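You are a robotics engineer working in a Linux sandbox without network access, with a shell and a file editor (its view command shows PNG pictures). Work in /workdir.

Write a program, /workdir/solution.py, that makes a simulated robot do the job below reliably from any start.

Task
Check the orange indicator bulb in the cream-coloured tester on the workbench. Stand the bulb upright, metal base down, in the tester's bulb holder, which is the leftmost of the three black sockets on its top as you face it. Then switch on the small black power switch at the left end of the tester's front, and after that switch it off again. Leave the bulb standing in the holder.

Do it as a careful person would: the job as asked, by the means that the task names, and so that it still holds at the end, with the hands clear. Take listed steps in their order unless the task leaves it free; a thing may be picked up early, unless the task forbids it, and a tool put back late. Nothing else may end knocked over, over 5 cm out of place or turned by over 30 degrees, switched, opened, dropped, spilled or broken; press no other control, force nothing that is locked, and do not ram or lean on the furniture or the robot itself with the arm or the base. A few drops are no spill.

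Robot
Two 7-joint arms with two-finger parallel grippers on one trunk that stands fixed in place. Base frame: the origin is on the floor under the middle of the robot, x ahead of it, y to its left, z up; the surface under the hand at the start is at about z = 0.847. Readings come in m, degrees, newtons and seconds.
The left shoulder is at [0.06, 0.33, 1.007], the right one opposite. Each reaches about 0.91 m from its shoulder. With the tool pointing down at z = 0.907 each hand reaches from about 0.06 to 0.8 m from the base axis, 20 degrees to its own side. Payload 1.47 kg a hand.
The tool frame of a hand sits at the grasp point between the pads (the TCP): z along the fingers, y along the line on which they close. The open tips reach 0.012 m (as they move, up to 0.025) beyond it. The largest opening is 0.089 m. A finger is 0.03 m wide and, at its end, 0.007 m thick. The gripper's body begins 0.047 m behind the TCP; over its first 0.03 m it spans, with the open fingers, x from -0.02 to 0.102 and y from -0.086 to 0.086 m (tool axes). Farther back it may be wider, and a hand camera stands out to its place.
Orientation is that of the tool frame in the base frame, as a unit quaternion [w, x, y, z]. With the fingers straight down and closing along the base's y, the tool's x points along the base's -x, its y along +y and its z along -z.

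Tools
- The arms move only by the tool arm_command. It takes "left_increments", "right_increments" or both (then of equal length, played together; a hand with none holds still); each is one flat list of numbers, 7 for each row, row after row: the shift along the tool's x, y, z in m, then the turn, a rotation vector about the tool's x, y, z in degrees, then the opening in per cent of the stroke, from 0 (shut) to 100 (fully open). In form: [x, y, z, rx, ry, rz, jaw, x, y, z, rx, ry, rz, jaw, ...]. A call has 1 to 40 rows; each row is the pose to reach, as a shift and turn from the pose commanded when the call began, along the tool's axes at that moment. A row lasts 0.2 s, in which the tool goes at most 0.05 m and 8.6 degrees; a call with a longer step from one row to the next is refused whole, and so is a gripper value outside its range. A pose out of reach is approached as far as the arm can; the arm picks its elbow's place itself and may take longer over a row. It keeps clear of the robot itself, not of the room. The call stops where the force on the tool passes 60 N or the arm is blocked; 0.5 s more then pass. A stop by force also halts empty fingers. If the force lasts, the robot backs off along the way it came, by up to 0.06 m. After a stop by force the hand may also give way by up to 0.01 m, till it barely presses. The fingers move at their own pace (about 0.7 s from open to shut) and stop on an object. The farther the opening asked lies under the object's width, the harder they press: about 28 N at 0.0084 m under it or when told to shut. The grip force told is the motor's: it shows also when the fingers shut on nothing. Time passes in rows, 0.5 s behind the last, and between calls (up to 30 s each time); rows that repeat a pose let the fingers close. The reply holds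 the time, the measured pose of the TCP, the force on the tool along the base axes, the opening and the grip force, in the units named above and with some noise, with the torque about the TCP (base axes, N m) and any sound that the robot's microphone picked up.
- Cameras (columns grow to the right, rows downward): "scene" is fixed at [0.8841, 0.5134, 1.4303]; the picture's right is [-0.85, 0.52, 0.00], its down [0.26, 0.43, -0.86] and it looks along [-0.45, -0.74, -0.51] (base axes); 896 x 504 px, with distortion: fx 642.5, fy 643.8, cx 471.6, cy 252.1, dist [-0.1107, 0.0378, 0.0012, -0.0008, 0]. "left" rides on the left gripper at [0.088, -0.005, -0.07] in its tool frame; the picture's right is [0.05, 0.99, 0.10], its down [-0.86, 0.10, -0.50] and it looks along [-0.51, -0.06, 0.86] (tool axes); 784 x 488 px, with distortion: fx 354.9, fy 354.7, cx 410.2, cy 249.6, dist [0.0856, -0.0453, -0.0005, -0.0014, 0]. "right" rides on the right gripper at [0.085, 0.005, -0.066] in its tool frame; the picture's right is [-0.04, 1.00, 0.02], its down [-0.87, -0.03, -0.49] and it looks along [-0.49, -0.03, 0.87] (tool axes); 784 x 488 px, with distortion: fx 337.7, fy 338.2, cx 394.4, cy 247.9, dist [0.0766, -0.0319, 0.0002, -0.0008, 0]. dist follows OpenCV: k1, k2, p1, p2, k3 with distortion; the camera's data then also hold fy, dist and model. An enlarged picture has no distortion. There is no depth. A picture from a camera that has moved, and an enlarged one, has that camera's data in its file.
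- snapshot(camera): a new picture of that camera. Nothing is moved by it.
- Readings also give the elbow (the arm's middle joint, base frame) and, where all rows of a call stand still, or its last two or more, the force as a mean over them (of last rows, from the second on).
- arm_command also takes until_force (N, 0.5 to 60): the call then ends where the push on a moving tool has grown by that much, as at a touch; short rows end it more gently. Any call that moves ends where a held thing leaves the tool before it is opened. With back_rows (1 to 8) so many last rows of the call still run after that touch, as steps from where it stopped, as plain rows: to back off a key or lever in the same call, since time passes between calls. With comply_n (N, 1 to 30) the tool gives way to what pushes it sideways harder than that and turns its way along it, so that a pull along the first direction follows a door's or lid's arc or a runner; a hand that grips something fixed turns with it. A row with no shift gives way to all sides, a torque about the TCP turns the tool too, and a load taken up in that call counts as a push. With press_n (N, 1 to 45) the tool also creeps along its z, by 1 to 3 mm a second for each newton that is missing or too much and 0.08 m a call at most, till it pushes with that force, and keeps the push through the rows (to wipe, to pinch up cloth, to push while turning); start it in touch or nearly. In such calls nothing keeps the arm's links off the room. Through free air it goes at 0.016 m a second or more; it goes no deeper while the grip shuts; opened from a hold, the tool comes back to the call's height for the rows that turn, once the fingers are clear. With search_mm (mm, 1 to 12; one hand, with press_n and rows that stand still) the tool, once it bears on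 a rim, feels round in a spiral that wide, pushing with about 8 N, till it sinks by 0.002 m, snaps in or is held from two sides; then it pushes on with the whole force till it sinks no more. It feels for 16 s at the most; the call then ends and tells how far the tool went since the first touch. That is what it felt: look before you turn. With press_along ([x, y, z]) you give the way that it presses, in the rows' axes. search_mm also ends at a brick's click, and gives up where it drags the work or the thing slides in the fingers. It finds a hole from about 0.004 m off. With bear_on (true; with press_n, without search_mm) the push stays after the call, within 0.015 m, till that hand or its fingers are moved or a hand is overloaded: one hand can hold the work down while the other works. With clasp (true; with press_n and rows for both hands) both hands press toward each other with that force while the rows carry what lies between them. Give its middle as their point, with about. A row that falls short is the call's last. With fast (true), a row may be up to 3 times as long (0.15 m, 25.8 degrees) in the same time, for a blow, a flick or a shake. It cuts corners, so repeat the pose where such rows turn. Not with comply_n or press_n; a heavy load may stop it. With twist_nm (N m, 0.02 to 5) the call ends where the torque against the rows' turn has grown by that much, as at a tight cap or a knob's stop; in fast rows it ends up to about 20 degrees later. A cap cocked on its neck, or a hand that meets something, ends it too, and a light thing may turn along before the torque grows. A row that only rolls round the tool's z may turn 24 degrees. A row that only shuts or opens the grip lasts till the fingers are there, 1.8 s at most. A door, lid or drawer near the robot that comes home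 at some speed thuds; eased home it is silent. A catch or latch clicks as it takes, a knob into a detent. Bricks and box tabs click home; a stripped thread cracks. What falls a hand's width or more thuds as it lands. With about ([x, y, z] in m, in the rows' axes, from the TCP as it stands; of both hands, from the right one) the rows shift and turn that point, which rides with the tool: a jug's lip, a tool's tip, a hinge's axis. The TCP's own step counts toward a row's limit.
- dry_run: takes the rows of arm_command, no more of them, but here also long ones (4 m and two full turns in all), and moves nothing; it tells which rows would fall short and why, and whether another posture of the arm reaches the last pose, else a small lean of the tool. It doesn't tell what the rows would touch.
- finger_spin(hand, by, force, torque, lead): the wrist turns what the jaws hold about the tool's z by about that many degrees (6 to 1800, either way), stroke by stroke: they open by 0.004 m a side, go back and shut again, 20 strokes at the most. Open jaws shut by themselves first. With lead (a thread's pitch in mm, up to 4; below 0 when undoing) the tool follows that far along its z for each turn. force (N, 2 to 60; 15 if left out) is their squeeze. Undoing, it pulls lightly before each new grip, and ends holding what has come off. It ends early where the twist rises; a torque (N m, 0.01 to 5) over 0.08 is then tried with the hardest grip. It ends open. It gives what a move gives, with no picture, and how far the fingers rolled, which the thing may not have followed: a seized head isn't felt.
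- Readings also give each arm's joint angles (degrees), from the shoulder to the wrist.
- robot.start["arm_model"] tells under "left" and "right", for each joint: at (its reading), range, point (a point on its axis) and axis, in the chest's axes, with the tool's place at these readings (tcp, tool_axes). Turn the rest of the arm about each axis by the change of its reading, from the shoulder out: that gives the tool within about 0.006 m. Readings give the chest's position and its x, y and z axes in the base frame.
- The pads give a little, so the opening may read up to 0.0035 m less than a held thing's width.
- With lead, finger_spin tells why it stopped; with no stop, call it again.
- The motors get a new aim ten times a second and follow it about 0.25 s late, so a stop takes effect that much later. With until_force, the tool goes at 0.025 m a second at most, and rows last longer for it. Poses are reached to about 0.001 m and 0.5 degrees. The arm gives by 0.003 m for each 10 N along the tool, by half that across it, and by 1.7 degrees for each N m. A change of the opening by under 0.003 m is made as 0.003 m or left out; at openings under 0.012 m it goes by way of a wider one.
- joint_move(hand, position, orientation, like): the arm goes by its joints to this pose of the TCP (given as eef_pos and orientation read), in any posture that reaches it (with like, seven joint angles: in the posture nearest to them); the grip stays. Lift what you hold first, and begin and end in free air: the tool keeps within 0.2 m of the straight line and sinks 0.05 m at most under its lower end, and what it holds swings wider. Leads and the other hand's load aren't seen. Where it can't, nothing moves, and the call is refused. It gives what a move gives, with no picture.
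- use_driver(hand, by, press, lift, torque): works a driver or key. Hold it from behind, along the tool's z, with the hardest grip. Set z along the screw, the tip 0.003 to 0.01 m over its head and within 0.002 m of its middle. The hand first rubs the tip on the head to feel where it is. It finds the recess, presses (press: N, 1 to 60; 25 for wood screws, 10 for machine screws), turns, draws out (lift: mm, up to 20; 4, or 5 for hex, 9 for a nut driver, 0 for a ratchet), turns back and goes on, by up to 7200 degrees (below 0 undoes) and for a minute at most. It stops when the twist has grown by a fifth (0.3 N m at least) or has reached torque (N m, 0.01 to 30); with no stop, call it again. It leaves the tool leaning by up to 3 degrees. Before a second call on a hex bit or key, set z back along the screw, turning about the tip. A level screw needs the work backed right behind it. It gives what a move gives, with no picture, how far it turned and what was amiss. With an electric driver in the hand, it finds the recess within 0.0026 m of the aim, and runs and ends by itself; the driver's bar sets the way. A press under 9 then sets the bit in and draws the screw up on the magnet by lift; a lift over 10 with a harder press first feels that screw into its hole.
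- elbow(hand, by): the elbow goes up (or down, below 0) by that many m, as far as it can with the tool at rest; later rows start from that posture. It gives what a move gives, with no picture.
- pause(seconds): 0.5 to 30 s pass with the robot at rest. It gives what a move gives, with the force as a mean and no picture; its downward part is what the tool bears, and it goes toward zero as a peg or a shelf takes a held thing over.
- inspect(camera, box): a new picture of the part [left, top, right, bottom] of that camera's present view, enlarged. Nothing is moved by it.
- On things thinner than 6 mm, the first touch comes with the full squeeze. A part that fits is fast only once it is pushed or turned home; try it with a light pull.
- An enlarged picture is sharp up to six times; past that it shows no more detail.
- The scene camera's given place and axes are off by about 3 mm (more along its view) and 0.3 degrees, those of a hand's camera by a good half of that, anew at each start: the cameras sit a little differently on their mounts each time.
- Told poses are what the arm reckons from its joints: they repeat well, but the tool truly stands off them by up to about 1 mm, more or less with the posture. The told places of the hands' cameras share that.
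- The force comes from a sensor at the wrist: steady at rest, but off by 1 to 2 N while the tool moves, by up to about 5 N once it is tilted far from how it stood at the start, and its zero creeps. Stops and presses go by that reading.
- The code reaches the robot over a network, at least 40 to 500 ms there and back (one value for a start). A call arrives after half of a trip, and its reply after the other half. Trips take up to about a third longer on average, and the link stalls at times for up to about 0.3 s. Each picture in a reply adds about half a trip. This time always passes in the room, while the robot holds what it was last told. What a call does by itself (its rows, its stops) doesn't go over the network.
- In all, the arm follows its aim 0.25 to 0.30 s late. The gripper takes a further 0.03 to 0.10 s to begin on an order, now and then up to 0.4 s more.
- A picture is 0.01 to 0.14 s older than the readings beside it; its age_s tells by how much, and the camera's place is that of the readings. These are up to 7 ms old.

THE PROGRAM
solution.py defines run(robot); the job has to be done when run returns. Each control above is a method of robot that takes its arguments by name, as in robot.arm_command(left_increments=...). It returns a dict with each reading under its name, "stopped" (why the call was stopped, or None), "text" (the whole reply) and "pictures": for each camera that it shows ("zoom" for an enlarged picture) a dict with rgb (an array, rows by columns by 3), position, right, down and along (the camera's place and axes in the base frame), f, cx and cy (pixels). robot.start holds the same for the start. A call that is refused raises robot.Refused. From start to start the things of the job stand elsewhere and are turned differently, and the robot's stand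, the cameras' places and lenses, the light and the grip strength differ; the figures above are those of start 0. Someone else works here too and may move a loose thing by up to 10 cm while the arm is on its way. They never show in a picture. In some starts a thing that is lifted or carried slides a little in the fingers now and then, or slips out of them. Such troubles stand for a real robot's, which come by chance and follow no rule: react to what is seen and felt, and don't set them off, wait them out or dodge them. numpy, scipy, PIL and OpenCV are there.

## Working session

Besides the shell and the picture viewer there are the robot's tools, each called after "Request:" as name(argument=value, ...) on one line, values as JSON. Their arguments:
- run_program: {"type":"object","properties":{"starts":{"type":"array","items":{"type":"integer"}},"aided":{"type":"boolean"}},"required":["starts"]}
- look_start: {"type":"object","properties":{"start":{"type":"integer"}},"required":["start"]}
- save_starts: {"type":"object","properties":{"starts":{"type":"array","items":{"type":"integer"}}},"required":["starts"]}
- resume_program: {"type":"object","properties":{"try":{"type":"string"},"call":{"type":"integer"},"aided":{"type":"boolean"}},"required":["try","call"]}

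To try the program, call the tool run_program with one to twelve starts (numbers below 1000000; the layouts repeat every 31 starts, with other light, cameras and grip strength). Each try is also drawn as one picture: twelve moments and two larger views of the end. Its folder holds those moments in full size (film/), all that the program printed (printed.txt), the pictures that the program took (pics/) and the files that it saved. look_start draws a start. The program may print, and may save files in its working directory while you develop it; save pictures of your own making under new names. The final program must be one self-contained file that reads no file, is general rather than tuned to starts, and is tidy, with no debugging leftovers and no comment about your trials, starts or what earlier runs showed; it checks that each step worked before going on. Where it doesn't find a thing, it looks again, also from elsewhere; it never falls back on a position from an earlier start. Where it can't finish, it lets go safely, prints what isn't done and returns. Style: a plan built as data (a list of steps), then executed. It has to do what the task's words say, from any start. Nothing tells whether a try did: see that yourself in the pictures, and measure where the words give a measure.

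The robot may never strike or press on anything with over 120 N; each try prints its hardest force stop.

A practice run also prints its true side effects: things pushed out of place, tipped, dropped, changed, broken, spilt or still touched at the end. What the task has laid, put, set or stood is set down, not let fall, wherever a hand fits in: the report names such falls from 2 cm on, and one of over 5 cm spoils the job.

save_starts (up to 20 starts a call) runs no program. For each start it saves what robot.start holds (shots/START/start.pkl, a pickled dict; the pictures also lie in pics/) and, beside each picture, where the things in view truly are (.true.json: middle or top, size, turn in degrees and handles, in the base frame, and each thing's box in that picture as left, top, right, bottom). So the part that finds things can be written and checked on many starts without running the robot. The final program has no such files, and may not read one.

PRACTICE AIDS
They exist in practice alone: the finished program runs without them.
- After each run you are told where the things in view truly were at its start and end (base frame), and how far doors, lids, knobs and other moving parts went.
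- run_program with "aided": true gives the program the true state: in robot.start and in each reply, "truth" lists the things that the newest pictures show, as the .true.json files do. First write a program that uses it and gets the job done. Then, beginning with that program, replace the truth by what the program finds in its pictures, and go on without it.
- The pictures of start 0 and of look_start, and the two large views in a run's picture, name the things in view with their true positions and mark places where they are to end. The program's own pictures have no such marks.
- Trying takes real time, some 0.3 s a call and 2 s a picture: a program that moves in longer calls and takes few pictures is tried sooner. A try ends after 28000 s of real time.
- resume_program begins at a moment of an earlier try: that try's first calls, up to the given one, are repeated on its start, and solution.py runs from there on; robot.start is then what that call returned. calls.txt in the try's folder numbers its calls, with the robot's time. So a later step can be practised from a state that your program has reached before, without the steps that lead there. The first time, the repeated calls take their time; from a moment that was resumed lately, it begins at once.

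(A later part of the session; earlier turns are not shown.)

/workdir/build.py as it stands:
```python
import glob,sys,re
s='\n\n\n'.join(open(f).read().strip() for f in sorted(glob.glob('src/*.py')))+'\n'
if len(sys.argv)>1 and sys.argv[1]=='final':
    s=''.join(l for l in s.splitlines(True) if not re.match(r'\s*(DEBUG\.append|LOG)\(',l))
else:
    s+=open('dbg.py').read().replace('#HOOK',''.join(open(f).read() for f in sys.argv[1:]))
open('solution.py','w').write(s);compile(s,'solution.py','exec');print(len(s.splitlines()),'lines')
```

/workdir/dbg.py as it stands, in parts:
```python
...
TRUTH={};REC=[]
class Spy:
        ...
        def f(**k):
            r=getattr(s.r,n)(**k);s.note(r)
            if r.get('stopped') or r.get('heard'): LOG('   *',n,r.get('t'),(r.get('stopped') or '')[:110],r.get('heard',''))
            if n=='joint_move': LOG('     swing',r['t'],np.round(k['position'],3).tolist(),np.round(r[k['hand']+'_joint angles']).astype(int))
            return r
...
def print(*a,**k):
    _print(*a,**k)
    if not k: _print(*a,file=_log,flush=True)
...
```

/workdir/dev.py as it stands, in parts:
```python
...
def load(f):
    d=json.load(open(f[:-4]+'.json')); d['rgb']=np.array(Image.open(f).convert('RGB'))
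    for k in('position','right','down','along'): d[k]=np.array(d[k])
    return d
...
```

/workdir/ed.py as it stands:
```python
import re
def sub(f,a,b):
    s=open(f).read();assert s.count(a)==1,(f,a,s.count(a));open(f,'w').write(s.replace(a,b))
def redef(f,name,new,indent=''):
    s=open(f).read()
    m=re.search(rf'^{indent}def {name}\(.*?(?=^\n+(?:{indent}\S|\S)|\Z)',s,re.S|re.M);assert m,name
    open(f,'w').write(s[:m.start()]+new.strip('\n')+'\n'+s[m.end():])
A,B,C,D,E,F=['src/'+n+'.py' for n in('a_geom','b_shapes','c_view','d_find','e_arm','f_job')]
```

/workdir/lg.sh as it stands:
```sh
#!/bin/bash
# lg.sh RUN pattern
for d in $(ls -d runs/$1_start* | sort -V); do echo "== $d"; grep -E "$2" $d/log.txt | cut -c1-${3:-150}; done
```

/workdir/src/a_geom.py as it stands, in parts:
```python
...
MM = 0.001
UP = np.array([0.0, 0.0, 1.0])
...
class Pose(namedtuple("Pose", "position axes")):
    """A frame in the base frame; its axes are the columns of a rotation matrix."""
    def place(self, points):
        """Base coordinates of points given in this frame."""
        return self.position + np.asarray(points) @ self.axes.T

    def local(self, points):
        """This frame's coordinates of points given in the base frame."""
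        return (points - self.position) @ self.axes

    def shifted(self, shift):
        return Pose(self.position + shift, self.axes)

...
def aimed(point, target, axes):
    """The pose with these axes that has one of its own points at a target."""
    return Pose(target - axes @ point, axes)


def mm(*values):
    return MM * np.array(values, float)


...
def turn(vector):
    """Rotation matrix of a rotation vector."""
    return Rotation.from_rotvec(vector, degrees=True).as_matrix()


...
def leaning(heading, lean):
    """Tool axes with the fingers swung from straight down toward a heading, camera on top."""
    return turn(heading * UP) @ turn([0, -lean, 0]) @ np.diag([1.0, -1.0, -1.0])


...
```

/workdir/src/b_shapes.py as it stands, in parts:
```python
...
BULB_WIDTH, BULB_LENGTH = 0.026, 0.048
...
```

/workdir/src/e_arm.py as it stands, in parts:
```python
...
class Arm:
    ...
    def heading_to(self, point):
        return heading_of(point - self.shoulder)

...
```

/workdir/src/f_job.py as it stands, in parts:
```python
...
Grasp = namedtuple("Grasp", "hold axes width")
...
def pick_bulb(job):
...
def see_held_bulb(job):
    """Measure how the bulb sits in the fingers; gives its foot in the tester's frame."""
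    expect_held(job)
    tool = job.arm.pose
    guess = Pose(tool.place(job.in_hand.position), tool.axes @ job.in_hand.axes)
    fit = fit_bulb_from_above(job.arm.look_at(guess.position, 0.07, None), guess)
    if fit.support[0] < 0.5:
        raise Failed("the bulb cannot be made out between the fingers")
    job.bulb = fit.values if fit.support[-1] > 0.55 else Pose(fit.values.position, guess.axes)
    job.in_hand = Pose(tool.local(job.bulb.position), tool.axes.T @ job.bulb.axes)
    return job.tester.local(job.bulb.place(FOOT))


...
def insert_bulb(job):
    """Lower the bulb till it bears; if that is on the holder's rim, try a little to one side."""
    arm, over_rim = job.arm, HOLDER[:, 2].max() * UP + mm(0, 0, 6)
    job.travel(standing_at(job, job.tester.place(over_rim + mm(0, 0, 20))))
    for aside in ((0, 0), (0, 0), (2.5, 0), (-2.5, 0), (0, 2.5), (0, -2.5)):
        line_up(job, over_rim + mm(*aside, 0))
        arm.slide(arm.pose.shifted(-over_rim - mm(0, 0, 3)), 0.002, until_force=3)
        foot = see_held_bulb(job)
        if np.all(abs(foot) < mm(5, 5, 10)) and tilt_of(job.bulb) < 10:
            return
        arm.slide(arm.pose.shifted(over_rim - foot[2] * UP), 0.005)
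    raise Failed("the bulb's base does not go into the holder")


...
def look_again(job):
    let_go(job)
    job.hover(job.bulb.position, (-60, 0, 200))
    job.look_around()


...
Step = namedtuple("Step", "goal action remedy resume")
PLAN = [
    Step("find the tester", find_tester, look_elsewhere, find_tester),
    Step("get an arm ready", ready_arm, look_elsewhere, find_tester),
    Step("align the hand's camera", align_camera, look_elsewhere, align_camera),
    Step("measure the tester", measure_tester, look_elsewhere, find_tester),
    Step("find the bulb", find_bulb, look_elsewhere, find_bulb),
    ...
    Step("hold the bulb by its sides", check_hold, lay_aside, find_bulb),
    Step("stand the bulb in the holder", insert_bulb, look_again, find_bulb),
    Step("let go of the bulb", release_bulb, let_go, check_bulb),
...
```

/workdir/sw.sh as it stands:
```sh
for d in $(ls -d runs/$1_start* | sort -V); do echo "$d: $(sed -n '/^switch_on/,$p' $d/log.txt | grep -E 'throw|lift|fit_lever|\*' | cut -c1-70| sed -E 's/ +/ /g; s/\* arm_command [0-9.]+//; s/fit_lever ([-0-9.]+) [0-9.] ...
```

```bash
cd /workdir && ./sw.sh 023 | cut -c1-330; ./lg.sh 023 'from_above|refused|fit_camera' 120 | sed -E 's/fit_bulb_from_above//; s/ +/ /g'
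```

```text
runs/023_start43:  2.4 0.3 0.5 0.4  click -0.2 => -24.40 50.00  [ 5.1 1. -10. ] => -6.56 32.90  [ 3.1 0.2 -14. ]  click => 26.46 0.00
runs/023_start44:  4.3 2. 1.  click 0.4 => -24.50 50.00  [ -0.4 3.6 -13.3] => -5.22 31.40  click  [-2.6 2.6 -8.4] => 26.54 0.00
runs/023_start45:  1.1 0.4 0.9 0.4  click 0.5 => -23.86 50.00  [ 6.2 -5.1 -6.8] => -6.51 32.60  [ 6.2 -6.1 -9. ] => 11.01 14.50  click  [ 5.6 -3.8 -9.4] => 26.57 0.00
runs/023_start46:  3.2 1.2 0.3  click 0.6 => -23.84 50.00  [ 4.4 -1. -10.3] => -6.50 33.00  [ 6.9 0.4 -9.5] => 8.42 16.20  click  [ 8.3 -1.4 -11.4] => 26.61 0.00
runs/023_start62:  6.3 9.3 9.8 -0.3  click -0.5 => -23.09 50.00  [ 1.5 2.1 -15.2] => -6.28 32.90  [ 1.1 2.3 -12.9]  click => 26.91 0.00
runs/023_start63:  4. 0.8 0.3 0.5  click -0.4 => -22.72 50.00  [-0.2 3.5 -8.8] => 0.62 25.40  click  [-2.5 0.3 -6.1] => 26.47 0.00
runs/023_start64:  0.9 0.5 0.7  click 0.7 => -24.31 50.00  [ 1.1 3.5 -9.4] => -6.42 32.80  click  [-1. 4.4 -8.5] => 26.62 -0.00
runs/023_start65:  6. 1.9 1.6 -0.3  click -0.4 => -24.96 50.00  [ -0.5 2.4 -13.1] => -7.00 32.60  click  [ -2.6 4.7 -11.3] => 25.64 0.00
runs/023_start66:  0.4 0.4 0.3  click 0.3 => -24.65 50.00  [ 6.6 -0.1 -8.3] => -6.54 32.70  [ 1.6 3.3 -11.5]  click => 26.55 0.00
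runs/023_start67:  7.1 8.7 10.1 0.5  click 0.4 => -23.96 49.90  [ 7.6 -8.1 -8.3] => -6.33 32.60  [ 6.1 -3.7 -8.8] => 11.91 14.00  click  [ 6.4 -4. -11.7] => 26.59 0.00
runs/023_start68:  0.4 0.2 -0.1  click -0.7 => -24.02 50.00  [ -1.2 3.1 -11.7] => -1.34 27.50  click  [ -1.5 4.6 -11.1] => 26.59 0.00
runs/023_start69:  9.4 11.5 3.2  click 0.8 => -24.13 49.90  [ 4.1 2.5 -14.9] => -5.78 32.30  [ 5.3 1.7 -8.8]  click => 26.67 0.00
== runs/023_start43
 fit_camera [ 0.3 -1. -1.1] 96.00
 foot [-1.5 -0.5 39.8] tilt 0.10 [ 94. 0. 100.] w 23.70 err [0.8 0.3 0.3] 0
 foot [ 0.8 0.3 20. ] tilt 0.10 [ 96. 0. 100.] w 23.70 err [-0.1 0.3 1.5] 0
 foot [1.1 0.1 0.8] tilt 0.69 [ 96. 0. 100.] w 23.70 err [-0. 0.2 2.3] 0
== runs/023_start44
 fit_camera [-1.2 -1.5 2.9] 87.00
 foot [-1.9 0.9 40.9] tilt 0.93 [100. 0. 100.] w 25.70 err [-0.2 -0.3 1.4] 1
 foot [ 0.1 -0.2 20. ] tilt 0.12 [100. 0. 100.] w 25.70 err [0.4 0.5 1.5] 0
 foot [ 1.2 -0.5 1.5] tilt 0.88 [100. 0. 100.] w 25.70 err [0.2 0.3 2. ] 0
== runs/023_start45
 fit_camera [ 2.9 0.3 -1.2] 98.00
 foot [-0.1 1.4 38.6] tilt 1.25 [ 93. 0. 100.] w 24.00 err [0.7 0.5 0.3] 1
 foot [-0.4 0. 19.8] tilt 0.34 [ 92. 0. 100.] w 24.00 err [0.1 0.7 0.5] 0
 foot [ 0.7 -0.4 0.3] tilt 0.76 [ 92. 0. 100.] w 24.00 err [0.1 0.5 2. ] 1
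== runs/023_start46
 fit_camera [ 0.2 0.4 -2.5] 97.00
 foot [-1.4 0.8 40. ] tilt 0.48 [ 97. 0. 100.] w 25.30 err [-0.2 0.1 1.2] 0
 foot [ 0.7 -0.1 21. ] tilt 0.48 [ 97. 0. 100.] w 25.30 err [-0.3 -0.2 2.1] 0
 foot [ 1.1 -0.2 1.1] tilt 0.87 [100. 0. 100.] w 25.30 err [-0.1 -0.2 2.3] 0
== runs/023_start62
 fit_camera [ 0.9 -0.5 -2.3] 83.00
 foot [-0.1 -0.4 40.7] tilt 0.69 [ 94. 0. 100.] w 25.00 err [ 0.2 -0.9 1. ] 1
 foot [-0.2 0.5 20. ] tilt 0.38 [100. 0. 100.] w 25.00 err [-0.9 -0.5 0.3] 0
 foot [-0.1 0.5 1. ] tilt 0.31 [100. 0. 100.] w 25.00 err [-0.8 -0.7 1.3] 0
== runs/023_start63
 fit_camera [ 0.9 0.4 -0.1] 79.00
 foot [ 0.3 0.2 39.6] tilt 0.70 [ 99. 0. 100.] w 25.50 err [-0.1 -0.7 1. ] 1
 foot [-0.4 0.4 19.8] tilt 0.36 [100. 0. 100.] w 25.50 err [-0.1 -0.5 1.3] 0
 foot [ 0.2 0.3 -0.6] tilt 0.73 [100. 0. 100.] w 25.50 err [ 0.3 -0.8 1.9] 0
== runs/023_start64
 fit_camera [ 0.6 -0.7 1.9] 97.00
 foot [-1.1 0.2 38.8] tilt 0.65 [100. 0. 100.] w 25.70 err [-0.6 -1.4 0.5] 1
 foot [-0. 1.1 20.4] tilt 0.26 [100. 0. 100.] w 25.70 err [ 0.1 -0.4 1. ] 0
 foot [ 0. -0.8 20.3] tilt 0.31 [100. 0. 100.] w 25.70 err [-0.6 -1.1 0.9] 0
 foot [ 0.8 0.1 20.3] tilt 0.32 [100. 0. 100.] w 25.70 err [-0.1 -1.3 1. ] 0
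 foot [0.7 0.6 2.5] tilt 0.71 [100. 0. 100.] w 25.70 err [-0.3 -0.9 1.2] 1
== runs/023_start65
 fit_camera [-2.6 1.4 4.8] 77.00
 foot [-0.7 -0. 38.7] tilt 0.74 [ 93. 0. 100.] w 24.40 err [-0.3 -0.1 0.6] 1
 foot [ 0.2 -0.7 20.5] tilt 0.47 [ 92. 0. 100.] w 24.40 err [ 0.3 -0.6 0.4] 0
 foot [ 0.6 -1.1 0.1] tilt 0.63 [ 92. 0. 100.] w 24.40 err [-0.4 -0. 1.1] 0
== runs/023_start66
 fit_camera [ 0.2 -0.3 1.1] 85.00
 foot [-0.3 2.1 39.1] tilt 1.35 [100. 0. 100.] w 24.90 err [-0.1 0.1 0.8] 1
 foot [ 0.7 0.5 20. ] tilt 0.29 [100. 0. 100.] w 24.90 err [ 0.3 -0.2 0.7] 0
 foot [1.6 0.3 2.4] tilt 1.02 [ 96. 0. 100.] w 24.90 err [ 0.9 -0.4 2. ] 0
== runs/023_start67
 fit_camera [ 1.1 -0.8 -1.7] 90.00
 foot [-0.1 0.1 39.4] tilt 0.40 [ 90. 0. 100.] w 24.50 err [0.5 0.1 0.2] 1
 foot [-0.1 -0.3 21.2] tilt 0.46 [ 93. 0. 100.] w 24.50 err [ 0.1 -0.4 0.9] 0
 foot [ 0.5 -0.7 0. ] tilt 1.28 [ 97. 0. 100.] w 24.50 err [0.4 0.2 0.8] 0
== runs/023_start68
 fit_camera [-1.6 -0.3 3.2] 85.00
 foot [-1. -1.2 39.4] tilt 0.18 [ 89. 0. 100.] w 23.70 err [-0.3 -0.7 1. ] 0
 foot [-0.2 -0.3 19.9] tilt 0.38 [ 88. 0. 100.] w 23.70 err [0.4 0.2 1.5] 0
 foot [ 1. -0.3 0.9] tilt 0.66 [ 89. 0. 100.] w 23.70 err [0.4 0.1 1.5] 0
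== runs/023_start69
 fit_camera [0.1 0.5 1.1] 88.00
 foot [-1. 0.1 39. ] tilt 0.80 [100. 0. 100.] w 25.60 err [ 0.8 -0.5 0.5] 1
 foot [-0.5 0. 21.1] tilt 0.01 [ 92. 0. 100.] w 25.60 err [-0. 0.3 1.7] 0
 foot [-0.2 -1. 2.1] tilt 0.80 [ 94. 0. 100.] w 25.60 err [ 0.1 -0.7 1.6] 0
```

```bash
cd /workdir && cat > h7.py <<'E'
# fault injection by layout: biased tester pose, forced ends-grasp
def _key(): return int(round(TRUTH['bulb holder']['top'][0]*1000))
BIAS={746:(0,4.5,0),729:(-4.5,0,0),794:(3.5,-3.5,0)}
ENDS={714:(-260,-60,0),717:(-230,-40,70)}
_state={}
def _step(i,f):
    old=PLAN[i].action
    def g(job): f(job,old)
    for k,s in enumerate(PLAN): PLAN[k]=Step(s.goal,*[g if x is old else x for x in s[1:]])
def _insert(job,old):
    t=job.tester
    if _key() in BIAS: job.tester=t.shifted(mm(*BIAS[_key()]))
    try: old(job)
    finally: job.tester=t
_grasps=grasps
def grasps(job):
    only=_state.pop('ends',0)
    return [(c,g) for c,g in _grasps(job) if not only or g.width==BULB_LENGTH]
def _find(job,old):
    old(job)
    if _key() in ENDS and 'laid' not in _state:
        _state['laid']=1;x,y,swing=ENDS[_key()];arm=job.arm
        for _ in range(3):
            job.grasp=Grasp(mm(0,0,18),leaning(arm.heading_to(job.bulb.position),60),BULB_WIDTH)
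            try: pick_bulb(job);break
            except Failed: look_again(job);old(job)
        p=job.tester.place(mm(x,y,-88+15))
        job.taken_at=aimed(mm(0,0,18),p,leaning(arm.heading_to(p)+swing,0));job.bulb=Pose(p,np.eye(3));look_again(job)
        old(job);_state['ends']=1
_step(8,_insert);_step(4,_find)
del PLAN[11:14]
E
python build.py h7.py
```

```text
1131 lines
```

Request:
run_program(starts=[75,76,77,99,74], aided=true)

```text
start 75: the program ran to its end; ended at 89 s after 70 calls; force stops 0; side effects: none; picture: runs/024_start75/film.png
truly, at the start (base frame, m): indicator bulb middle [0.4, -0.094, 0.877], turned -1.0 degrees; bulb holder top [0.746, 0.002, 0.941], turned -87.0 degrees; tester power switch middle [0.661, 0.012, 0.9], turned to 0.0 degrees (shut 0.0, open 50.0); tail light bulb middle [0.598, 0.035, 0.877], turned -132.0 degrees; tail light bulb middle [0.611, 0.092, 0.877], turned -125.0 degrees; chamber pressure dial middle [0.655, 0.157, 0.901], turned to 0.0 degrees (shut 0.0, open 180.0); relay middle [0.564, -0.191, 0.867], turned -81.0 degrees; spark test button middle [0.652, 0.282, 0.903], slid to -0.0 (shut 0.0, open 0.006); new spark plug middle [0.575, 0.333, 0.862], turned 5.0 degrees; fuse middle [0.646, -0.018, 0.856], turned 90.0 degrees; new spark plug middle [0.572, 0.383, 0.862], turned -2.0 degrees
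truly, at the end (base frame, m): indicator bulb middle [0.746, 0.004, 0.965], turned 25.0 degrees; bulb holder top [0.746, 0.002, 0.941], turned -87.0 degrees; tester power switch middle [0.661, 0.012, 0.9], turned to 0.0 degrees (shut 0.0, open 50.0); chamber pressure dial middle [0.655, 0.157, 0.901], turned to 0.0 degrees (shut 0.0, open 180.0); tail light bulb middle [0.611, 0.092, 0.877], turned -125.0 degrees; tail light bulb middle [0.598, 0.035, 0.877], turned -132.0 degrees; fuse middle [0.646, -0.018, 0.856], turned 90.0 degrees; scorched fuse middle [0.667, -0.061, 0.856], turned 101.0 degrees; relay middle [0.654, -0.124, 0.867], turned 26.0 degrees; relay middle [0.564, -0.191, 0.867], turned -81.0 degrees; continuity test button middle [0.677, -0.192, 0.888], slid to -0.0 (shut 0.0, open 0.006)
truly, parts that move: tester power switch turns from 0 (shut) to 50 (open) degrees: 0 at the start, 0 to 0 on the way, 0 at the end; chamber pressure dial turns from 0 (shut) to 180 (open) degrees: 0 at the start, 0 to 0 on the way, 0 at the end; spark test button slides from 0 (shut) to 6 (open) mm: -0 at the start, -0 to -0 on the way, -0 at the end; continuity test button slides from 0 (shut) to 6 (open) mm: -0 at the start, -0 to -0 on the way, -0 at the end; main bench second drawer slides from 0 (shut) to 340 (open) mm: 0 at the start, 0 to 0 on the way, 0 at the end; injector tester bleed valve turns from 0 (shut) to 90 (open) degrees: 90 at the start, 90 to 90 on the way, 90 at the end
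Done: the bulb stands in the holder; the tester was switched on and off.

start 76: the program ran to its end; ended at 72 s after 52 calls; force stops 0; side effects: none; picture: runs/024_start76/film.png
truly, at the start (base frame, m): indicator bulb middle [0.471, -0.153, 0.866], turned -119.0 degrees; bulb holder top [0.729, 0.001, 0.93], turned -85.0 degrees; tester power switch middle [0.644, 0.008, 0.889], turned to 0.0 degrees (shut 0.0, open 50.0); tail light bulb middle [0.583, 0.089, 0.866], turned -124.0 degrees; tail light bulb middle [0.576, 0.028, 0.866], turned -65.0 degrees; chamber pressure dial middle [0.633, 0.153, 0.89], turned to 0.0 degrees (shut 0.0, open 180.0); fuse middle [0.552, -0.027, 0.845], turned 77.0 degrees; spark test button middle [0.627, 0.278, 0.892], slid to -0.0 (shut 0.0, open 0.006); new spark plug middle [0.548, 0.326, 0.851], turned 7.0 degrees; scorched fuse middle [0.566, -0.081, 0.845], turned 115.0 degrees; relay middle [0.538, -0.232, 0.857], turned -98.0 degrees; new spark plug middle [0.544, 0.377, 0.851], turned 0.0 degrees
truly, at the end (base frame, m): indicator bulb middle [0.728, 0.0, 0.954], turned -95.0 degrees; bulb holder top [0.729, 0.001, 0.93], turned -85.0 degrees; tester power switch middle [0.644, 0.008, 0.889], turned to 0.0 degrees (shut 0.0, open 50.0); chamber pressure dial middle [0.633, 0.153, 0.89], turned to 0.0 degrees (shut 0.0, open 180.0); tail light bulb middle [0.583, 0.089, 0.866], turned -124.0 degrees; tail light bulb middle [0.576, 0.028, 0.866], turned -65.0 degrees; fuse middle [0.552, -0.027, 0.845], turned 77.0 degrees; scorched fuse middle [0.566, -0.081, 0.845], turned 115.0 degrees; new spark plug middle [0.548, 0.326, 0.851], turned 7.0 degrees; relay middle [0.646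, -0.166, 0.857], turned -129.0 degrees; continuity test button middle [0.667, -0.195, 0.877], slid to -0.0 (shut 0.0, open 0.006); new spark plug middle [0.544, 0.377, 0.851], turned 0.0 degrees; relay middle [0.538, -0.232, 0.857], turned -98.0 degrees
truly, parts that move: tester power switch turns from 0 (shut) to 50 (open) degrees: 0 at the start, 0 to 0 on the way, 0 at the end; chamber pressure dial turns from 0 (shut) to 180 (open) degrees: 0 at the start, 0 to 0 on the way, 0 at the end; spark test button slides from 0 (shut) to 6 (open) mm: -0 at the start, -0 to -0 on the way, -0 at the end; continuity test button slides from 0 (shut) to 6 (open) mm: -0 at the start, -0 to -0 on the way, -0 at the end; main bench second drawer slides from 0 (shut) to 340 (open) mm: 0 at the start, 0 to 0 on the way, 0 at the end; injector tester bleed valve turns from 0 (shut) to 90 (open) degrees: 90 at the start, 90 to 90 on the way, 90 at the end
Done: the bulb stands in the holder; the tester was switched on and off.

start 77: the program ran to its end; ended at 876 s after 722 calls; force stops 0; side effects: amber bulb tipped; picture: runs/024_start77/film.png
truly, at the start (base frame, m): indicator bulb middle [0.502, 0.0, 0.883], turned 89.0 degrees; bulb holder top [0.794, 0.019, 0.947], turned -95.0 degrees; tester power switch middle [0.712, 0.041, 0.906], turned to 0.0 degrees (shut 0.0, open 50.0); relay middle [0.563, -0.171, 0.874], turned -53.0 degrees; scorched fuse middle [0.635, 0.005, 0.862], turned 45.0 degrees; continuity test button middle [0.699, -0.164, 0.894], slid to -0.0 (shut 0.0, open 0.006); injector tester bleed valve middle [0.643, -0.324, 0.891], turned to 90.0 degrees (shut 0.0, open 90.0); diesel injector middle [0.617, -0.335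, 0.871], turned -5.0 degrees; relay middle [0.689, -0.098, 0.874], turned -142.0 degrees; main bench second drawer middle [0.482, -0.065, 0.727], slid to 0.0 (shut 0.0, open 0.34); tail light bulb middle [0.668, 0.074, 0.883], turned -122.0 degrees; tail light bulb middle [0.657, 0.123, 0.883], turned -127.0 degrees
truly, at the end (base frame, m): indicator bulb middle [0.428, -0.056, 0.869], turned 119.0 degrees; bulb holder top [0.794, 0.019, 0.947], turned -95.0 degrees; tester power switch middle [0.712, 0.041, 0.906], turned to 0.0 degrees (shut 0.0, open 50.0); relay middle [0.563, -0.171, 0.874], turned -53.0 degrees; scorched fuse middle [0.635, 0.005, 0.862], turned 45.0 degrees; tail light bulb middle [0.668, 0.074, 0.883], turned -122.0 degrees; relay middle [0.689, -0.098, 0.874], turned -142.0 degrees; tail light bulb middle [0.657, 0.123, 0.883], turned -127.0 degrees; continuity test button middle [0.699, -0.164, 0.894], slid to -0.0 (shut 0.0, open 0.006); fuse middle [0.71, -0.002, 0.862], turned 75.0 degrees; injector tester bleed valve middle [0.643, -0.324, 0.891], turned to 90.0 degrees (shut 0.0, open 90.0); diesel injector middle [0.617, -0.335, 0.871], turned -5.0 degrees; chamber pressure dial middle [0.725, 0.185, 0.907], turned to 0.0 degrees (shut 0.0, open 180.0)
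truly, parts that move: tester power switch turns from 0 (shut) to 50 (open) degrees: 0 at the start, 0 to 0 on the way, 0 at the end; continuity test button slides from 0 (shut) to 6 (open) mm: -0 at the start, -0 to -0 on the way, -0 at the end; injector tester bleed valve turns from 0 (shut) to 90 (open) degrees: 90 at the start, 90 to 90 on the way, 90 at the end; main bench second drawer slides from 0 (shut) to 340 (open) mm: 0 at the start, 0 to 0 on the way, 0 at the end; chamber pressure dial turns from 0 (shut) to 180 (open) degrees: 0 at the start, 0 to 0 on the way, 0 at the end; spark test button slides from 0 (shut) to 6 (open) mm: -0 at the start, -0 to -0 on the way, -0 at the end; injector tester lever turns from 0 (shut) to 35 (open) degrees: -0 at the start, -0 to -0 on the way, -0 at the end
Could not pick up the bulb: the bulb is no longer where it was
Could not stand the bulb in the holder: the bulb's base does not go into the holder
Could not stand the bulb in the holder: the bulb's base does not go into the holder
Could not stand the bulb in the holder: the bulb's base does not go into the holder
Could not stand the bulb in the holder: the bulb's base does not go into the holder
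Could not stand the bulb in the holder: the bulb's base does not go into the holder
Could not stand the bulb in the holder: the bulb's base does not go into the holder
Could not stand the bulb in the holder: the bulb's base does not go into the holder
Could not stand the bulb in the holder: the bulb's base does not go into the holder
Could not stand the bulb in the holder: the bulb's base does not go into the holder
Could not stand the bulb in the holder: the bulb's base does not go into the holder
Could not stand the bulb in the holder: the bulb's base does not go into the holder
Not done: find the bulb, choose a grasp, pick up the bulb, hold the bulb by its sides, stand the bulb in the holder, let go of the bulb, see that the bulb stands, take the hand away

start 99: the program ran to its end; ended at 150 s after 95 calls; force stops 0; side effects: none; picture: runs/024_start99/film.png
truly, at the start (base frame, m): indicator bulb middle [0.288, -0.115, 0.874], turned -176.0 degrees; bulb holder top [0.714, 0.074, 0.938], turned -91.0 degrees; tester power switch middle [0.63, 0.09, 0.897], turned to 0.0 degrees (shut 0.0, open 50.0); relay middle [0.516, -0.058, 0.864], turned -52.0 degrees; tail light bulb middle [0.576, 0.166, 0.874], turned -91.0 degrees; continuity test button middle [0.633, -0.115, 0.885], slid to -0.0 (shut 0.0, open 0.006); tail light bulb middle [0.58, 0.118, 0.874], turned -86.0 degrees; relay middle [0.619, -0.087, 0.864], turned -102.0 degrees; scorched fuse middle [0.607, -0.029, 0.853], turned 98.0 degrees; fuse middle [0.574, 0.068, 0.853], turned 59.0 degrees; injector tester bleed valve middle [0.587, -0.279, 0.882], turned to 90.0 degrees (shut 0.0, open 90.0); chamber pressure dial middle [0.634, 0.235, 0.898], turned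 to 0.0 degrees (shut 0.0, open 180.0); diesel injector middle [0.562, -0.292, 0.862], turned -1.0 degrees; spark test button middle [0.639, 0.36, 0.9], slid to -0.0 (shut 0.0, open 0.006); new spark plug middle [0.566, 0.416, 0.859], turned 1.0 degrees
truly, at the end (base frame, m): indicator bulb middle [0.715, 0.074, 0.962], turned -179.0 degrees; bulb holder top [0.714, 0.074, 0.938], turned -91.0 degrees; tester power switch middle [0.63, 0.09, 0.897], turned to 0.0 degrees (shut 0.0, open 50.0); tail light bulb middle [0.576, 0.166, 0.874], turned -91.0 degrees; tail light bulb middle [0.58, 0.118, 0.874], turned -86.0 degrees; chamber pressure dial middle [0.634, 0.235, 0.898], turned to 0.0 degrees (shut 0.0, open 180.0); fuse middle [0.574, 0.068, 0.853], turned 59.0 degrees; spark test button middle [0.639, 0.36, 0.9], slid to -0.0 (shut 0.0, open 0.006); relay middle [0.516, -0.058, 0.864], turned -52.0 degrees; scorched fuse middle [0.607, -0.029, 0.853], turned 98.0 degrees; relay middle [0.619, -0.087, 0.864], turned -102.0 degrees; continuity test button middle [0.633, -0.115, 0.885], slid to -0.0 (shut 0.0, open 0.006); new spark plug middle [0.566, 0.416, 0.859], turned 1.0 degrees; new spark plug middle [0.567, 0.466, 0.859], turned -6.0 degrees
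truly, parts that move: tester power switch turns from 0 (shut) to 50 (open) degrees: 0 at the start, 0 to 0 on the way, 0 at the end; continuity test button slides from 0 (shut) to 6 (open) mm: -0 at the start, -0 to -0 on the way, -0 at the end; injector tester bleed valve turns from 0 (shut) to 90 (open) degrees: 90 at the start, 90 to 90 on the way, 90 at the end; chamber pressure dial turns from 0 (shut) to 180 (open) degrees: 0 at the start, 0 to 0 on the way, 0 at the end; spark test button slides from 0 (shut) to 6 (open) mm: -0 at the start, -0 to -0 on the way, -0 at the end; main bench second drawer slides from 0 (shut) to 340 (open) mm: 0 at the start, 0 to 0 on the way, 0 at the end
Could not hold the bulb by its sides: there was room only to take it by its ends
Done: the bulb stands in the holder; the tester was switched on and off.

start 74: the program ran to its end; ended at 174 s after 95 calls; force stops 0; side effects: none; picture: runs/024_start74/film.png
truly, at the start (base frame, m): indicator bulb middle [0.428, -0.146, 0.865], turned -134.0 degrees; bulb holder top [0.717, 0.033, 0.929], turned -86.0 degrees; tester power switch middle [0.632, 0.042, 0.888], turned to 0.0 degrees (shut 0.0, open 50.0); tail light bulb middle [0.56, 0.111, 0.865], turned -130.0 degrees; relay middle [0.541, -0.143, 0.855], turned -72.0 degrees; tail light bulb middle [0.581, 0.057, 0.865], turned -25.0 degrees; chamber pressure dial middle [0.623, 0.187, 0.889], turned to 0.0 degrees (shut 0.0, open 180.0); scorched fuse middle [0.583, -0.065, 0.844], turned 145.0 degrees; relay middle [0.602, -0.195, 0.855], turned -88.0 degrees; continuity test button middle [0.651, -0.162, 0.876], slid to -0.0 (shut 0.0, open 0.006); spark test button middle [0.619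, 0.312, 0.891], slid to -0.0 (shut 0.0, open 0.006); fuse middle [0.631, 0.026, 0.844], turned 77.0 degrees; new spark plug middle [0.542, 0.362, 0.85], turned 6.0 degrees; injector tester bleed valve middle [0.619, -0.329, 0.873], turned to 90.0 degrees (shut 0.0, open 90.0); diesel injector middle [0.596, -0.343, 0.853], turned 4.0 degrees; main bench second drawer middle [0.421, -0.097, 0.709], slid to 0.0 (shut 0.0, open 0.34)
truly, at the end (base frame, m): indicator bulb middle [0.717, 0.033, 0.953], turned -47.0 degrees; bulb holder top [0.717, 0.033, 0.929], turned -86.0 degrees; tester power switch middle [0.632, 0.042, 0.888], turned to 0.0 degrees (shut 0.0, open 50.0); tail light bulb middle [0.56, 0.111, 0.865], turned -130.0 degrees; chamber pressure dial middle [0.623, 0.187, 0.889], turned to 0.0 degrees (shut 0.0, open 180.0); tail light bulb middle [0.581, 0.057, 0.865], turned -25.0 degrees; fuse middle [0.631, 0.026, 0.844], turned 77.0 degrees; spark test button middle [0.619, 0.312, 0.891], slid to -0.0 (shut 0.0, open 0.006); scorched fuse middle [0.583, -0.065, 0.844], turned 145.0 degrees; new spark plug middle [0.542, 0.362, 0.85], turned 6.0 degrees; relay middle [0.541, -0.143, 0.855], turned -72.0 degrees; continuity test button middle [0.651, -0.162, 0.876], slid to -0.0 (shut 0.0, open 0.006); new spark plug middle [0.538, 0.412, 0.85], turned -1.0 degrees; relay middle [0.602, -0.195, 0.855], turned -88.0 degrees
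truly, parts that move: tester power switch turns from 0 (shut) to 50 (open) degrees: 0 at the start, 0 to 0 on the way, 0 at the end; chamber pressure dial turns from 0 (shut) to 180 (open) degrees: 0 at the start, 0 to 0 on the way, 0 at the end; continuity test button slides from 0 (shut) to 6 (open) mm: -0 at the start, -0 to -0 on the way, -0 at the end; spark test button slides from 0 (shut) to 6 (open) mm: -0 at the start, -0 to -0 on the way, -0 at the end; injector tester bleed valve turns from 0 (shut) to 90 (open) degrees: 90 at the start, 90 to 90 on the way, 90 at the end; main bench second drawer slides from 0 (shut) to 340 (open) mm: 0 at the start, 0 to 0 on the way, 0 at the end
Could not hold the bulb by its sides: there was room only to take it by its ends
Done: the bulb stands in the holder; the tester was switched on and off.
```

```bash
cd /workdir && grep -E -A6 '^find_bulb' runs/024_start77/log.txt | grep fit_bulb | cut -c1-140; echo; sed -n '/^insert_bulb/,$p' runs/024_start75/log.txt | cut -c1-150 | sed -E 's/fit_bulb_from_above//; s/ +/ /g' | head -30;  sed -n '/^insert_bulb/,$p' runs/024_start76/log.txt | cut -c1-150 | sed -E 's/fit_bulb_from_above//; s/ +/ /g' | head -30
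```

```text
   fit_bulb foot [-287.8  -39.3  -90. ] tilt 0.78 [100. 100.] w 88.70 err [2.4 1.2 0.2] 0
   fit_bulb foot [-378.8 -115.8  -79.4] tilt 89.07 [100.  88.] w 88.70 err [1.5 0.4 1.2] 83
   fit_bulb foot [-378.9 -114.6  -74. ] tilt 96.18 [100.  79.] w 88.70 err [1.8 0.7 3.7] 83
   fit_bulb foot [-376.8 -116.   -84.6] tilt 78.51 [100.  96.] w 88.70 err [1.9 0.2 0.4] 83
   fit_bulb foot [-375.7 -116.4  -84.2] tilt 78.27 [100.  94.] w 88.70 err [2.  0.6 0.9] 83
   fit_bulb foot [-375.3 -116.9  -85.9] tilt 79.48 [99. 90.] w 88.70 err [ 1.8 -0.3 -1.3] 83
   fit_bulb foot [-375.7 -115.5  -84.2] tilt 76.75 [97. 95.] w 88.70 err [1.6 1.4 1.5] 83
   fit_bulb foot [-376.1 -116.   -83.8] tilt 78.31 [100.  85.] w 88.70 err [2.  0.5 1.3] 83
   fit_bulb foot [-376.  -116.1  -84. ] tilt 78.48 [100.  94.] w 88.70 err [1.9 0.7 1. ] 83
   fit_bulb foot [-377.3 -115.   -84. ] tilt 77.14 [100.  97.] w 88.70 err [1.8 0.4 1.6] 83
   fit_bulb foot [-377.2 -114.9  -84. ] tilt 78.02 [100.  90.] w 88.70 err [1.8 0.7 1.2] 83
   fit_bulb foot [-377.8 -115.7  -85.2] tilt 78.61 [100.  93.] w 88.70 err [ 1.3 -0.1 -0.2] 83

insert_bulb 42.70
 swing 44.70 [0.737, 0.01, 1.054] [26 27 0 87 2 22 -1]
 foot [-1.6 1. 38.7] tilt 1.00 [100. 0. 100.] w 25.70 err [-0.2 -0.6 0.6] 1
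 foot [-0.1 -0.5 20.4] tilt 0.23 [100. 0. 100.] w 25.70 err [-0.2 -0.8 1.3] 0
 * arm_command 50.50 stopped in row 7 (left hand): the force on the tool changed by as much as was asked; the commanded pose now li 
 foot [ 0. -0.3 14.4] tilt 0.30 [100. 0. 100.] w 25.70 err [-0.1 -0.7 1.3] 0
 foot [ 0.1 -0.6 19.6] tilt 0.30 [100. 0. 100.] w 25.70 err [ 0.1 -0.8 1.5] 0
 * arm_command 54.60 stopped in row 6 (left hand): the force on the tool changed by as much as was asked; the commanded pose now li 
 foot [ 0.1 -0.6 14.2] tilt 0.28 [100. 0. 100.] w 25.70 err [ 0. -0.9 1.1] 0
 foot [-0. -0.2 20.1] tilt 0.16 [100. 0. 100.] w 25.70 err [-0.1 -0.6 1. ] 0
 foot [ 2.7 0.4 20.2] tilt 0.69 [100. 0. 100.] w 25.70 err [0.4 0. 1. ] 0
 * arm_command 60.30 stopped in row 6 (left hand): the force on the tool changed by as much as was asked; the commanded pose now li 
 foot [ 3. 0.1 14.4] tilt 0.85 [100. 0. 100.] w 25.70 err [-0.3 -0.2 1.3] 0
 foot [ 2.9 0.5 19.3] tilt 0.55 [100. 0. 100.] w 25.70 err [-0.3 0.1 1.2] 0
 foot [-3.3 0.6 20.1] tilt 0.36 [100. 0. 100.] w 25.70 err [-0.2 -0. 1. ] 0
 * arm_command 66.30 stopped in row 6 (left hand): the force on the tool changed by as much as was asked; the commanded pose now li 
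 foot [-2.9 0.3 14.2] tilt 0.38 [100. 0. 100.] w 25.70 err [ 0.2 -0.3 1.1] 0
 foot [-3.1 0.4 19.7] tilt 0.39 [100. 0. 100.] w 25.70 err [ 0. -0.2 0.6] 0
 foot [ 0.1 2.6 20. ] tilt 0.29 [100. 0. 100.] w 25.70 err [-0.2 -0.9 0.9] 0
 * arm_command 72.00 stopped in row 6 (left hand): the force on the tool changed by as much as was asked; the commanded pose now li 
 foot [ 0.4 2.3 14.4] tilt 0.44 [100. 0. 100.] w 25.70 err [ 0. -0.2 1.3] 0
 foot [ 0.2 2. 20. ] tilt 0.23 [100. 0. 100.] w 25.70 err [-0. -0.4 0.8] 0
 foot [-0.5 -2.3 19.6] tilt 0.73 [100. 0. 100.] w 25.70 err [-0.4 -0.4 0.4] 1
 * arm_command 79.10 stopped in row 12 (left hand): the force on the tool changed by as much as was asked; the commanded pose now l 
 foot [ 0.7 -2.3 1.3] tilt 0.81 [100. 0. 100.] w 25.70 err [ 0.6 -0.4 2.2] 1
release_bulb 79.10
check_bulb 83.00
 swing 84.90 [0.737, 0.005, 1.054] [26 27 0 88 0 21 0]
 fit_bulb foot [0.5 2.3 1.2] tilt 0.08 [100.] w 38.00 err [ 0.4 -0.6 2.1] 0
withdraw 85.90
insert_bulb 44.50
 swing 46.00 [0.716, 0.004, 1.042] [28 24 -2 94 2 18 -1]
 foot [-1.3 0.1 39.3] tilt 0.94 [ 97. 0. 100.] w 23.90 err [-0.7 -0.2 0.3] 1
 foot [ 0.2 -0.4 20.2] tilt 0.17 [ 93. 0. 100.] w 23.90 err [-0.5 -0.5 0.2] 0
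 * arm_command 51.50 stopped in row 6 (left hand): the force on the tool changed by as much as was asked; the commanded pose now li 
 foot [ 0.1 -0.6 14.6] tilt 0.41 [ 94. 0. 100.] w 23.90 err [-0.5 -0.7 0.6] 0
 foot [ 0. -0.5 19.8] tilt 0.25 [ 94. 0. 100.] w 23.90 err [-0.6 -0.7 -0.2] 0
 * arm_command 55.60 stopped in row 6 (left hand): the force on the tool changed by as much as was asked; the commanded pose now li 
 foot [ 0.4 -0.6 14.7] tilt 0.45 [ 94. 0. 100.] w 23.90 err [-0.3 -0.6 0.7] 0
 foot [-0.1 -0.7 19.8] tilt 0.45 [ 94. 0. 100.] w 23.90 err [-0.8 -0.8 -0.2] 0
 foot [ 2.5 0.1 19.5] tilt 0.35 [ 99. 0. 100.] w 23.90 err [-1.3 -1. 0.5] 1
 * arm_command 62.30 stopped in row 12 (left hand): the force on the tool changed by as much as was asked; the commanded pose now l 
 foot [ 2.6 -0.1 1. ] tilt 0.45 [ 97. 0. 100.] w 23.90 err [-1.2 -1.2 1. ] 1
release_bulb 62.30
check_bulb 66.00
 swing 67.90 [0.72, 0.004, 1.042] [28 24 -1 93 2 17 -1]
 fit_bulb foot [-1.8 0.4 1.1] tilt 0.02 [100.] w 37.50 err [-1. -0.1 1.1] 0
withdraw 68.80
 swing 72.00 [0.549, 0.088, 1.13] [ 28 -16 -2 127 -1 24 1]
Done: the bulb stands in the holder; the tester was switched on and off.
```

```bash
cd /workdir && sed -n '/^choose_grasp/,$p' runs/024_start77/log.txt | cut -c1-130 | sed -E 's/fit_bulb_from_above//; s/ +/ /g' | head -42; python - <<'E'
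from ed import *
sub(F,"    for aside in ((0, 0), (0, 0), (2.5, 0), (-2.5, 0), (0, 2.5), (0, -2.5)):","    for aside in [(0, 0), *itertools.product((0, 3, -3), repeat=2)]:")
sub(F,"insert_bulb, look_again, find_bulb)","insert_bulb, look_again, align_camera)")
E
```

```text
choose_grasp 26.00
 costs [np.float64(0.0)]
grasp 0.00 [ 0. 0. 14.] 0.03 swing 0.00 lean 45.00
pick_bulb 26.00
 swing 30.30 [0.496, 0.007, 1.061] [ 36 -13 0 136 -1 12 1]
 fit_bulb foot [-288.7 -39.6 -91.1] tilt 0.78 [100. 0.] w 38.00 err [ 1.4 1. -0.8] 0
 fit_bulb foot [-287.1 -37.7 -89.7] tilt 0.78 [3. 0.] w 38.00 err [78.2 58.7 14.5] 83
Could not pick up the bulb: the bulb is no longer where it was
look_again 38.40
 swing 43.50 [0.456, 0.037, 1.093] [ 38 -25 -1 141 -1 19 1]
find_bulb 43.50
 spot_bulb [435. -50. 874.2]
 swing 45.40 [0.432, 0.031, 1.061] [ 40 -26 -1 147 16 15 -20]
 swing 49.40 [0.354, -0.046, 1.061] [ 50 -27 2 147 -15 15 19]
 spot_bulb [435. -50. 877.2]
 fit_bulb foot [-378.8 -115.8 -79.4] tilt 89.07 [100. 88.] w 88.70 err [1.5 0.4 1.2] 83
choose_grasp 50.40
 costs [np.float64(39.0), inf]
grasp 0.00 [ 7. 0. 18.5] 0.03 swing 78.35 lean -11.07
pick_bulb 50.40
 swing 55.50 [0.434, -0.052, 1.061] [43 14 -3 84 11 85 72]
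 fit_bulb foot [-378.3 -115.8 -81.9] tilt 79.21 [100. 100.] w 38.30 err [1.4 0.6 2.8] 83
 fit_bulb foot [-377.6 -115.3 -81.7] tilt 81.62 [100. 97.] w 38.30 err [2.3 1.1 2. ] 83
check_hold 67.60
insert_bulb 67.60
 swing 69.50 [0.674, -0.058, 1.061] [28 24 4 85 1 33 40]
 swing 71.60 [0.78, 0.024, 1.061] [ 23 37 0 95 0 -30 -1]
 foot [ 2.7 -1. 40.2] tilt 7.55 [90. 97.] w 24.10 err [0. 0.7 1.3] 6
 foot [-0.8 0.3 19.9] tilt 0.71 [ 87. 100.] w 24.10 err [-0.6 1.2 2.1] 1
 * arm_command 76.80 stopped in row 7 (left hand): the force on the tool changed by as much as was asked; the commanded pose now
 foot [-0.2 0.3 14.5] tilt 0.46 [87. 93. 96.] w 24.10 err [-0.2 1.3 2.7] 1
 foot [-0.3 0.6 19.6] tilt 0.51 [ 87. 100.] w 24.10 err [-0.2 1.5 2.8] 1
 * arm_command 80.40 stopped in row 6 (left hand): the force on the tool changed by as much as was asked; the commanded pose now
 foot [-0.7 0.4 14.5] tilt 0.47 [ 85. 100.] w 24.10 err [-0.6 1.4 2.7] 1
 foot [-0.7 0.2 19.5] tilt 0.54 [85. 97.] w 24.10 err [-0.7 1.1 2.7] 1
 foot [ 2.6 0.1 20.2] tilt 0.16 [ 84. 100.] w 24.10 err [-0.4 1.1 2.4] 1
 * arm_command 85.50 stopped in row 7 (left hand): the force on the tool changed by as much as was asked; the commanded pose now
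 foot [ 2.6 -0.1 14.7] tilt 0.48 [84. 93.] w 24.10 err [-0.6 0.9 2.9] 1
 foot [ 2.6 -0.2 18.8] tilt 0.13 [85. 97.] w 24.10 err [-0.4 0.8 2. ] 1
 foot [-2. 0.8 20.8] tilt 0.02 [ 85. 100.] w 24.10 err [0.1 1.1 2.1] 1
 foot [-2.5 -0.4 19.4] tilt 0.19 [85. 97.] w 24.10 err [-0.5 0.9 2.6] 1
 * arm_command 91.80 stopped in row 7 (left hand): the force on the tool changed by as much as was asked; the commanded pose now
```

```bash
cd /workdir && cat tab.py | head -20; cat > t16.py <<'E'
from lib import *
import json
rows=[]
for k in range(16):
    seen={}
    for f in glob.glob(f'shots/{k}/pics/*.true.json'):
        d=json.load(open(f));d=d['things'] if isinstance(d,dict) else d
        for t in d:
            c=t.get('centre',t.get('top'))
            if c: seen[(t['name'],tuple(np.round(c,2)))]=t
    h=[t for t in seen.values() if t['name']=='bulb holder'][0]
    T=Pose(np.array(h['top']),turn((h['yaw']+90)*UP))
    print(k,[np.round(T.local(np.array(t['centre']))[:2]/MM).tolist() for t in seen.values() if 'tail' in t['name']],'fuse',[np.round(T.local(np.array(t['centre']))[:2]/MM).tolist() for t in seen.values() if 'fuse' in t['name']],'relay',[np.round(T.local(np.array(t['centre']))[:2]/MM).tolist() for t in seen.values() if 'relay' in t['name']],'bulb',[np.round(T.local(np.array(t['centre']))[:2]/MM).tolist() for t in seen.values() if 'indicator' in t['name']])
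E
python t16.py
```

```text
import json,glob,pickle,sys,os
import numpy as np
def truth(s):
    T={}
    allt=[]
    for c in ['scene','right','left']:
        for t in json.load(open(f'shots/{s}/pics/000_{c}.true.json'))['things']:
            T.setdefault(t['name'],t)
    return T
if __name__=='__main__':
  for s in sorted(int(x) for x in os.listdir('shots')):
    T=truth(s)
    d=pickle.load(open(f'shots/{s}/start.pkl','rb'))
    b=T.get('indicator bulb',{});h=T.get('bulb holder',{});w=T.get('tester power switch',{});c=T.get('continuity test button',{})
    print(s,'B',b.get('centre'),b.get('size'),b.get('tilt'),b.get('foot_top_z'),'H',h.get('top'),h.get('size'),h.get('yaw'),'S',w.get('handles'),w.get('pivot'),w.get('axis'),w.get('now'),w.get('shut_open'),'C',c.get('handles'))
    print('     ',d['left_eef_pos'],d['right_eef_pos'],d['pictures']['scene']['position'],d['pictures']['scene']['along'])
0 [[-153.0, 97.0], [-138.0, 32.0]] fuse [[-177.0, -18.0]] relay [[-217.0, -131.0], [-155.0, -248.0]] bulb [[-161.0, -76.0]]
1 [[-137.0, 36.0], [-140.0, 85.0]] fuse [[-162.0, -55.0], [-93.0, -29.0]] relay [[-175.0, -191.0], [-115.0, -228.0]] bulb [[-223.0, -221.0]]
2 [[-148.0, 46.0], [-148.0, 91.0]] fuse [[-190.0, -71.0]] relay [[-175.0, -139.0], [-175.0, -239.0]] bulb [[-108.0, -94.0]]
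3 [[-130.0, 90.0], [-130.0, 41.0]] fuse [[-179.0, -20.0], [-90.0, -80.0]] relay [[-199.0, -189.0], [-125.0, -146.0]] bulb [[-274.0, -88.0]]
4 [[-140.0, 90.0], [-129.0, 45.0]] fuse [[-176.0, -43.0], [-177.0, -92.0]] relay [[-103.0, -126.0], [-151.0, -256.0]] bulb [[-341.0, -302.0]]
5 [[-140.0, 90.0], [-145.0, 34.0]] fuse [[-87.0, -31.0], [-85.0, -83.0]] relay [[-128.0, -135.0], [-110.0, -194.0]] bulb [[-352.0, -202.0]]
6 [[-140.0, 90.0], [-135.0, 42.0]] fuse [[-105.0, -105.0], [-140.0, -8.0]] relay [[-196.0, -135.0], [-92.0, -163.0]] bulb [[-423.0, -196.0]]
7 [[-140.0, 90.0], [-130.0, 36.0]] fuse [] relay [[-217.0, -185.0]] bulb [[-403.0, -295.0]]
8 [[-134.0, 46.0], [-129.0, 92.0]] fuse [[-138.0, -91.0], [-120.0, 1.0]] relay [[-199.0, -104.0], [-175.0, -247.0]] bulb [[-155.0, -53.0]]
9 [[-140.0, 91.0], [-140.0, 46.0]] fuse [[-124.0, -76.0]] relay [[-166.0, -161.0], [-165.0, -235.0]] bulb [[-456.0, -223.0]]
10 [] fuse [[-183.0, -29.0]] relay [[-190.0, -237.0], [-148.0, -118.0]] bulb [[-391.0, -268.0]]
11 [[-151.0, 90.0], [-141.0, 35.0]] fuse [[-187.0, -25.0]] relay [[-200.0, -102.0], [-145.0, -259.0]] bulb [[-204.0, -221.0]]
12 [[-151.0, 89.0], [-134.0, 33.0]] fuse [[-141.0, -88.0], [-86.0, -1.0]] relay [[-188.0, -163.0], [-131.0, -219.0]] bulb [[-301.0, -158.0]]
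13 [[-130.0, 97.0], [-146.0, 41.0]] fuse [[-101.0, -15.0], [-82.0, -59.0]] relay [[-192.0, -183.0], [-98.0, -121.0]] bulb [[-351.0, -78.0]]
14 [[-138.0, 100.0], [-150.0, 40.0]] fuse [[-179.0, -12.0], [-170.0, -67.0]] relay [[-211.0, -215.0]] bulb [[-270.0, -131.0]]
15 [[-146.0, 92.0], [-130.0, 44.0]] fuse [[-157.0, -28.0]] relay [[-214.0, -209.0]] bulb [[-289.0, -44.0]]
```

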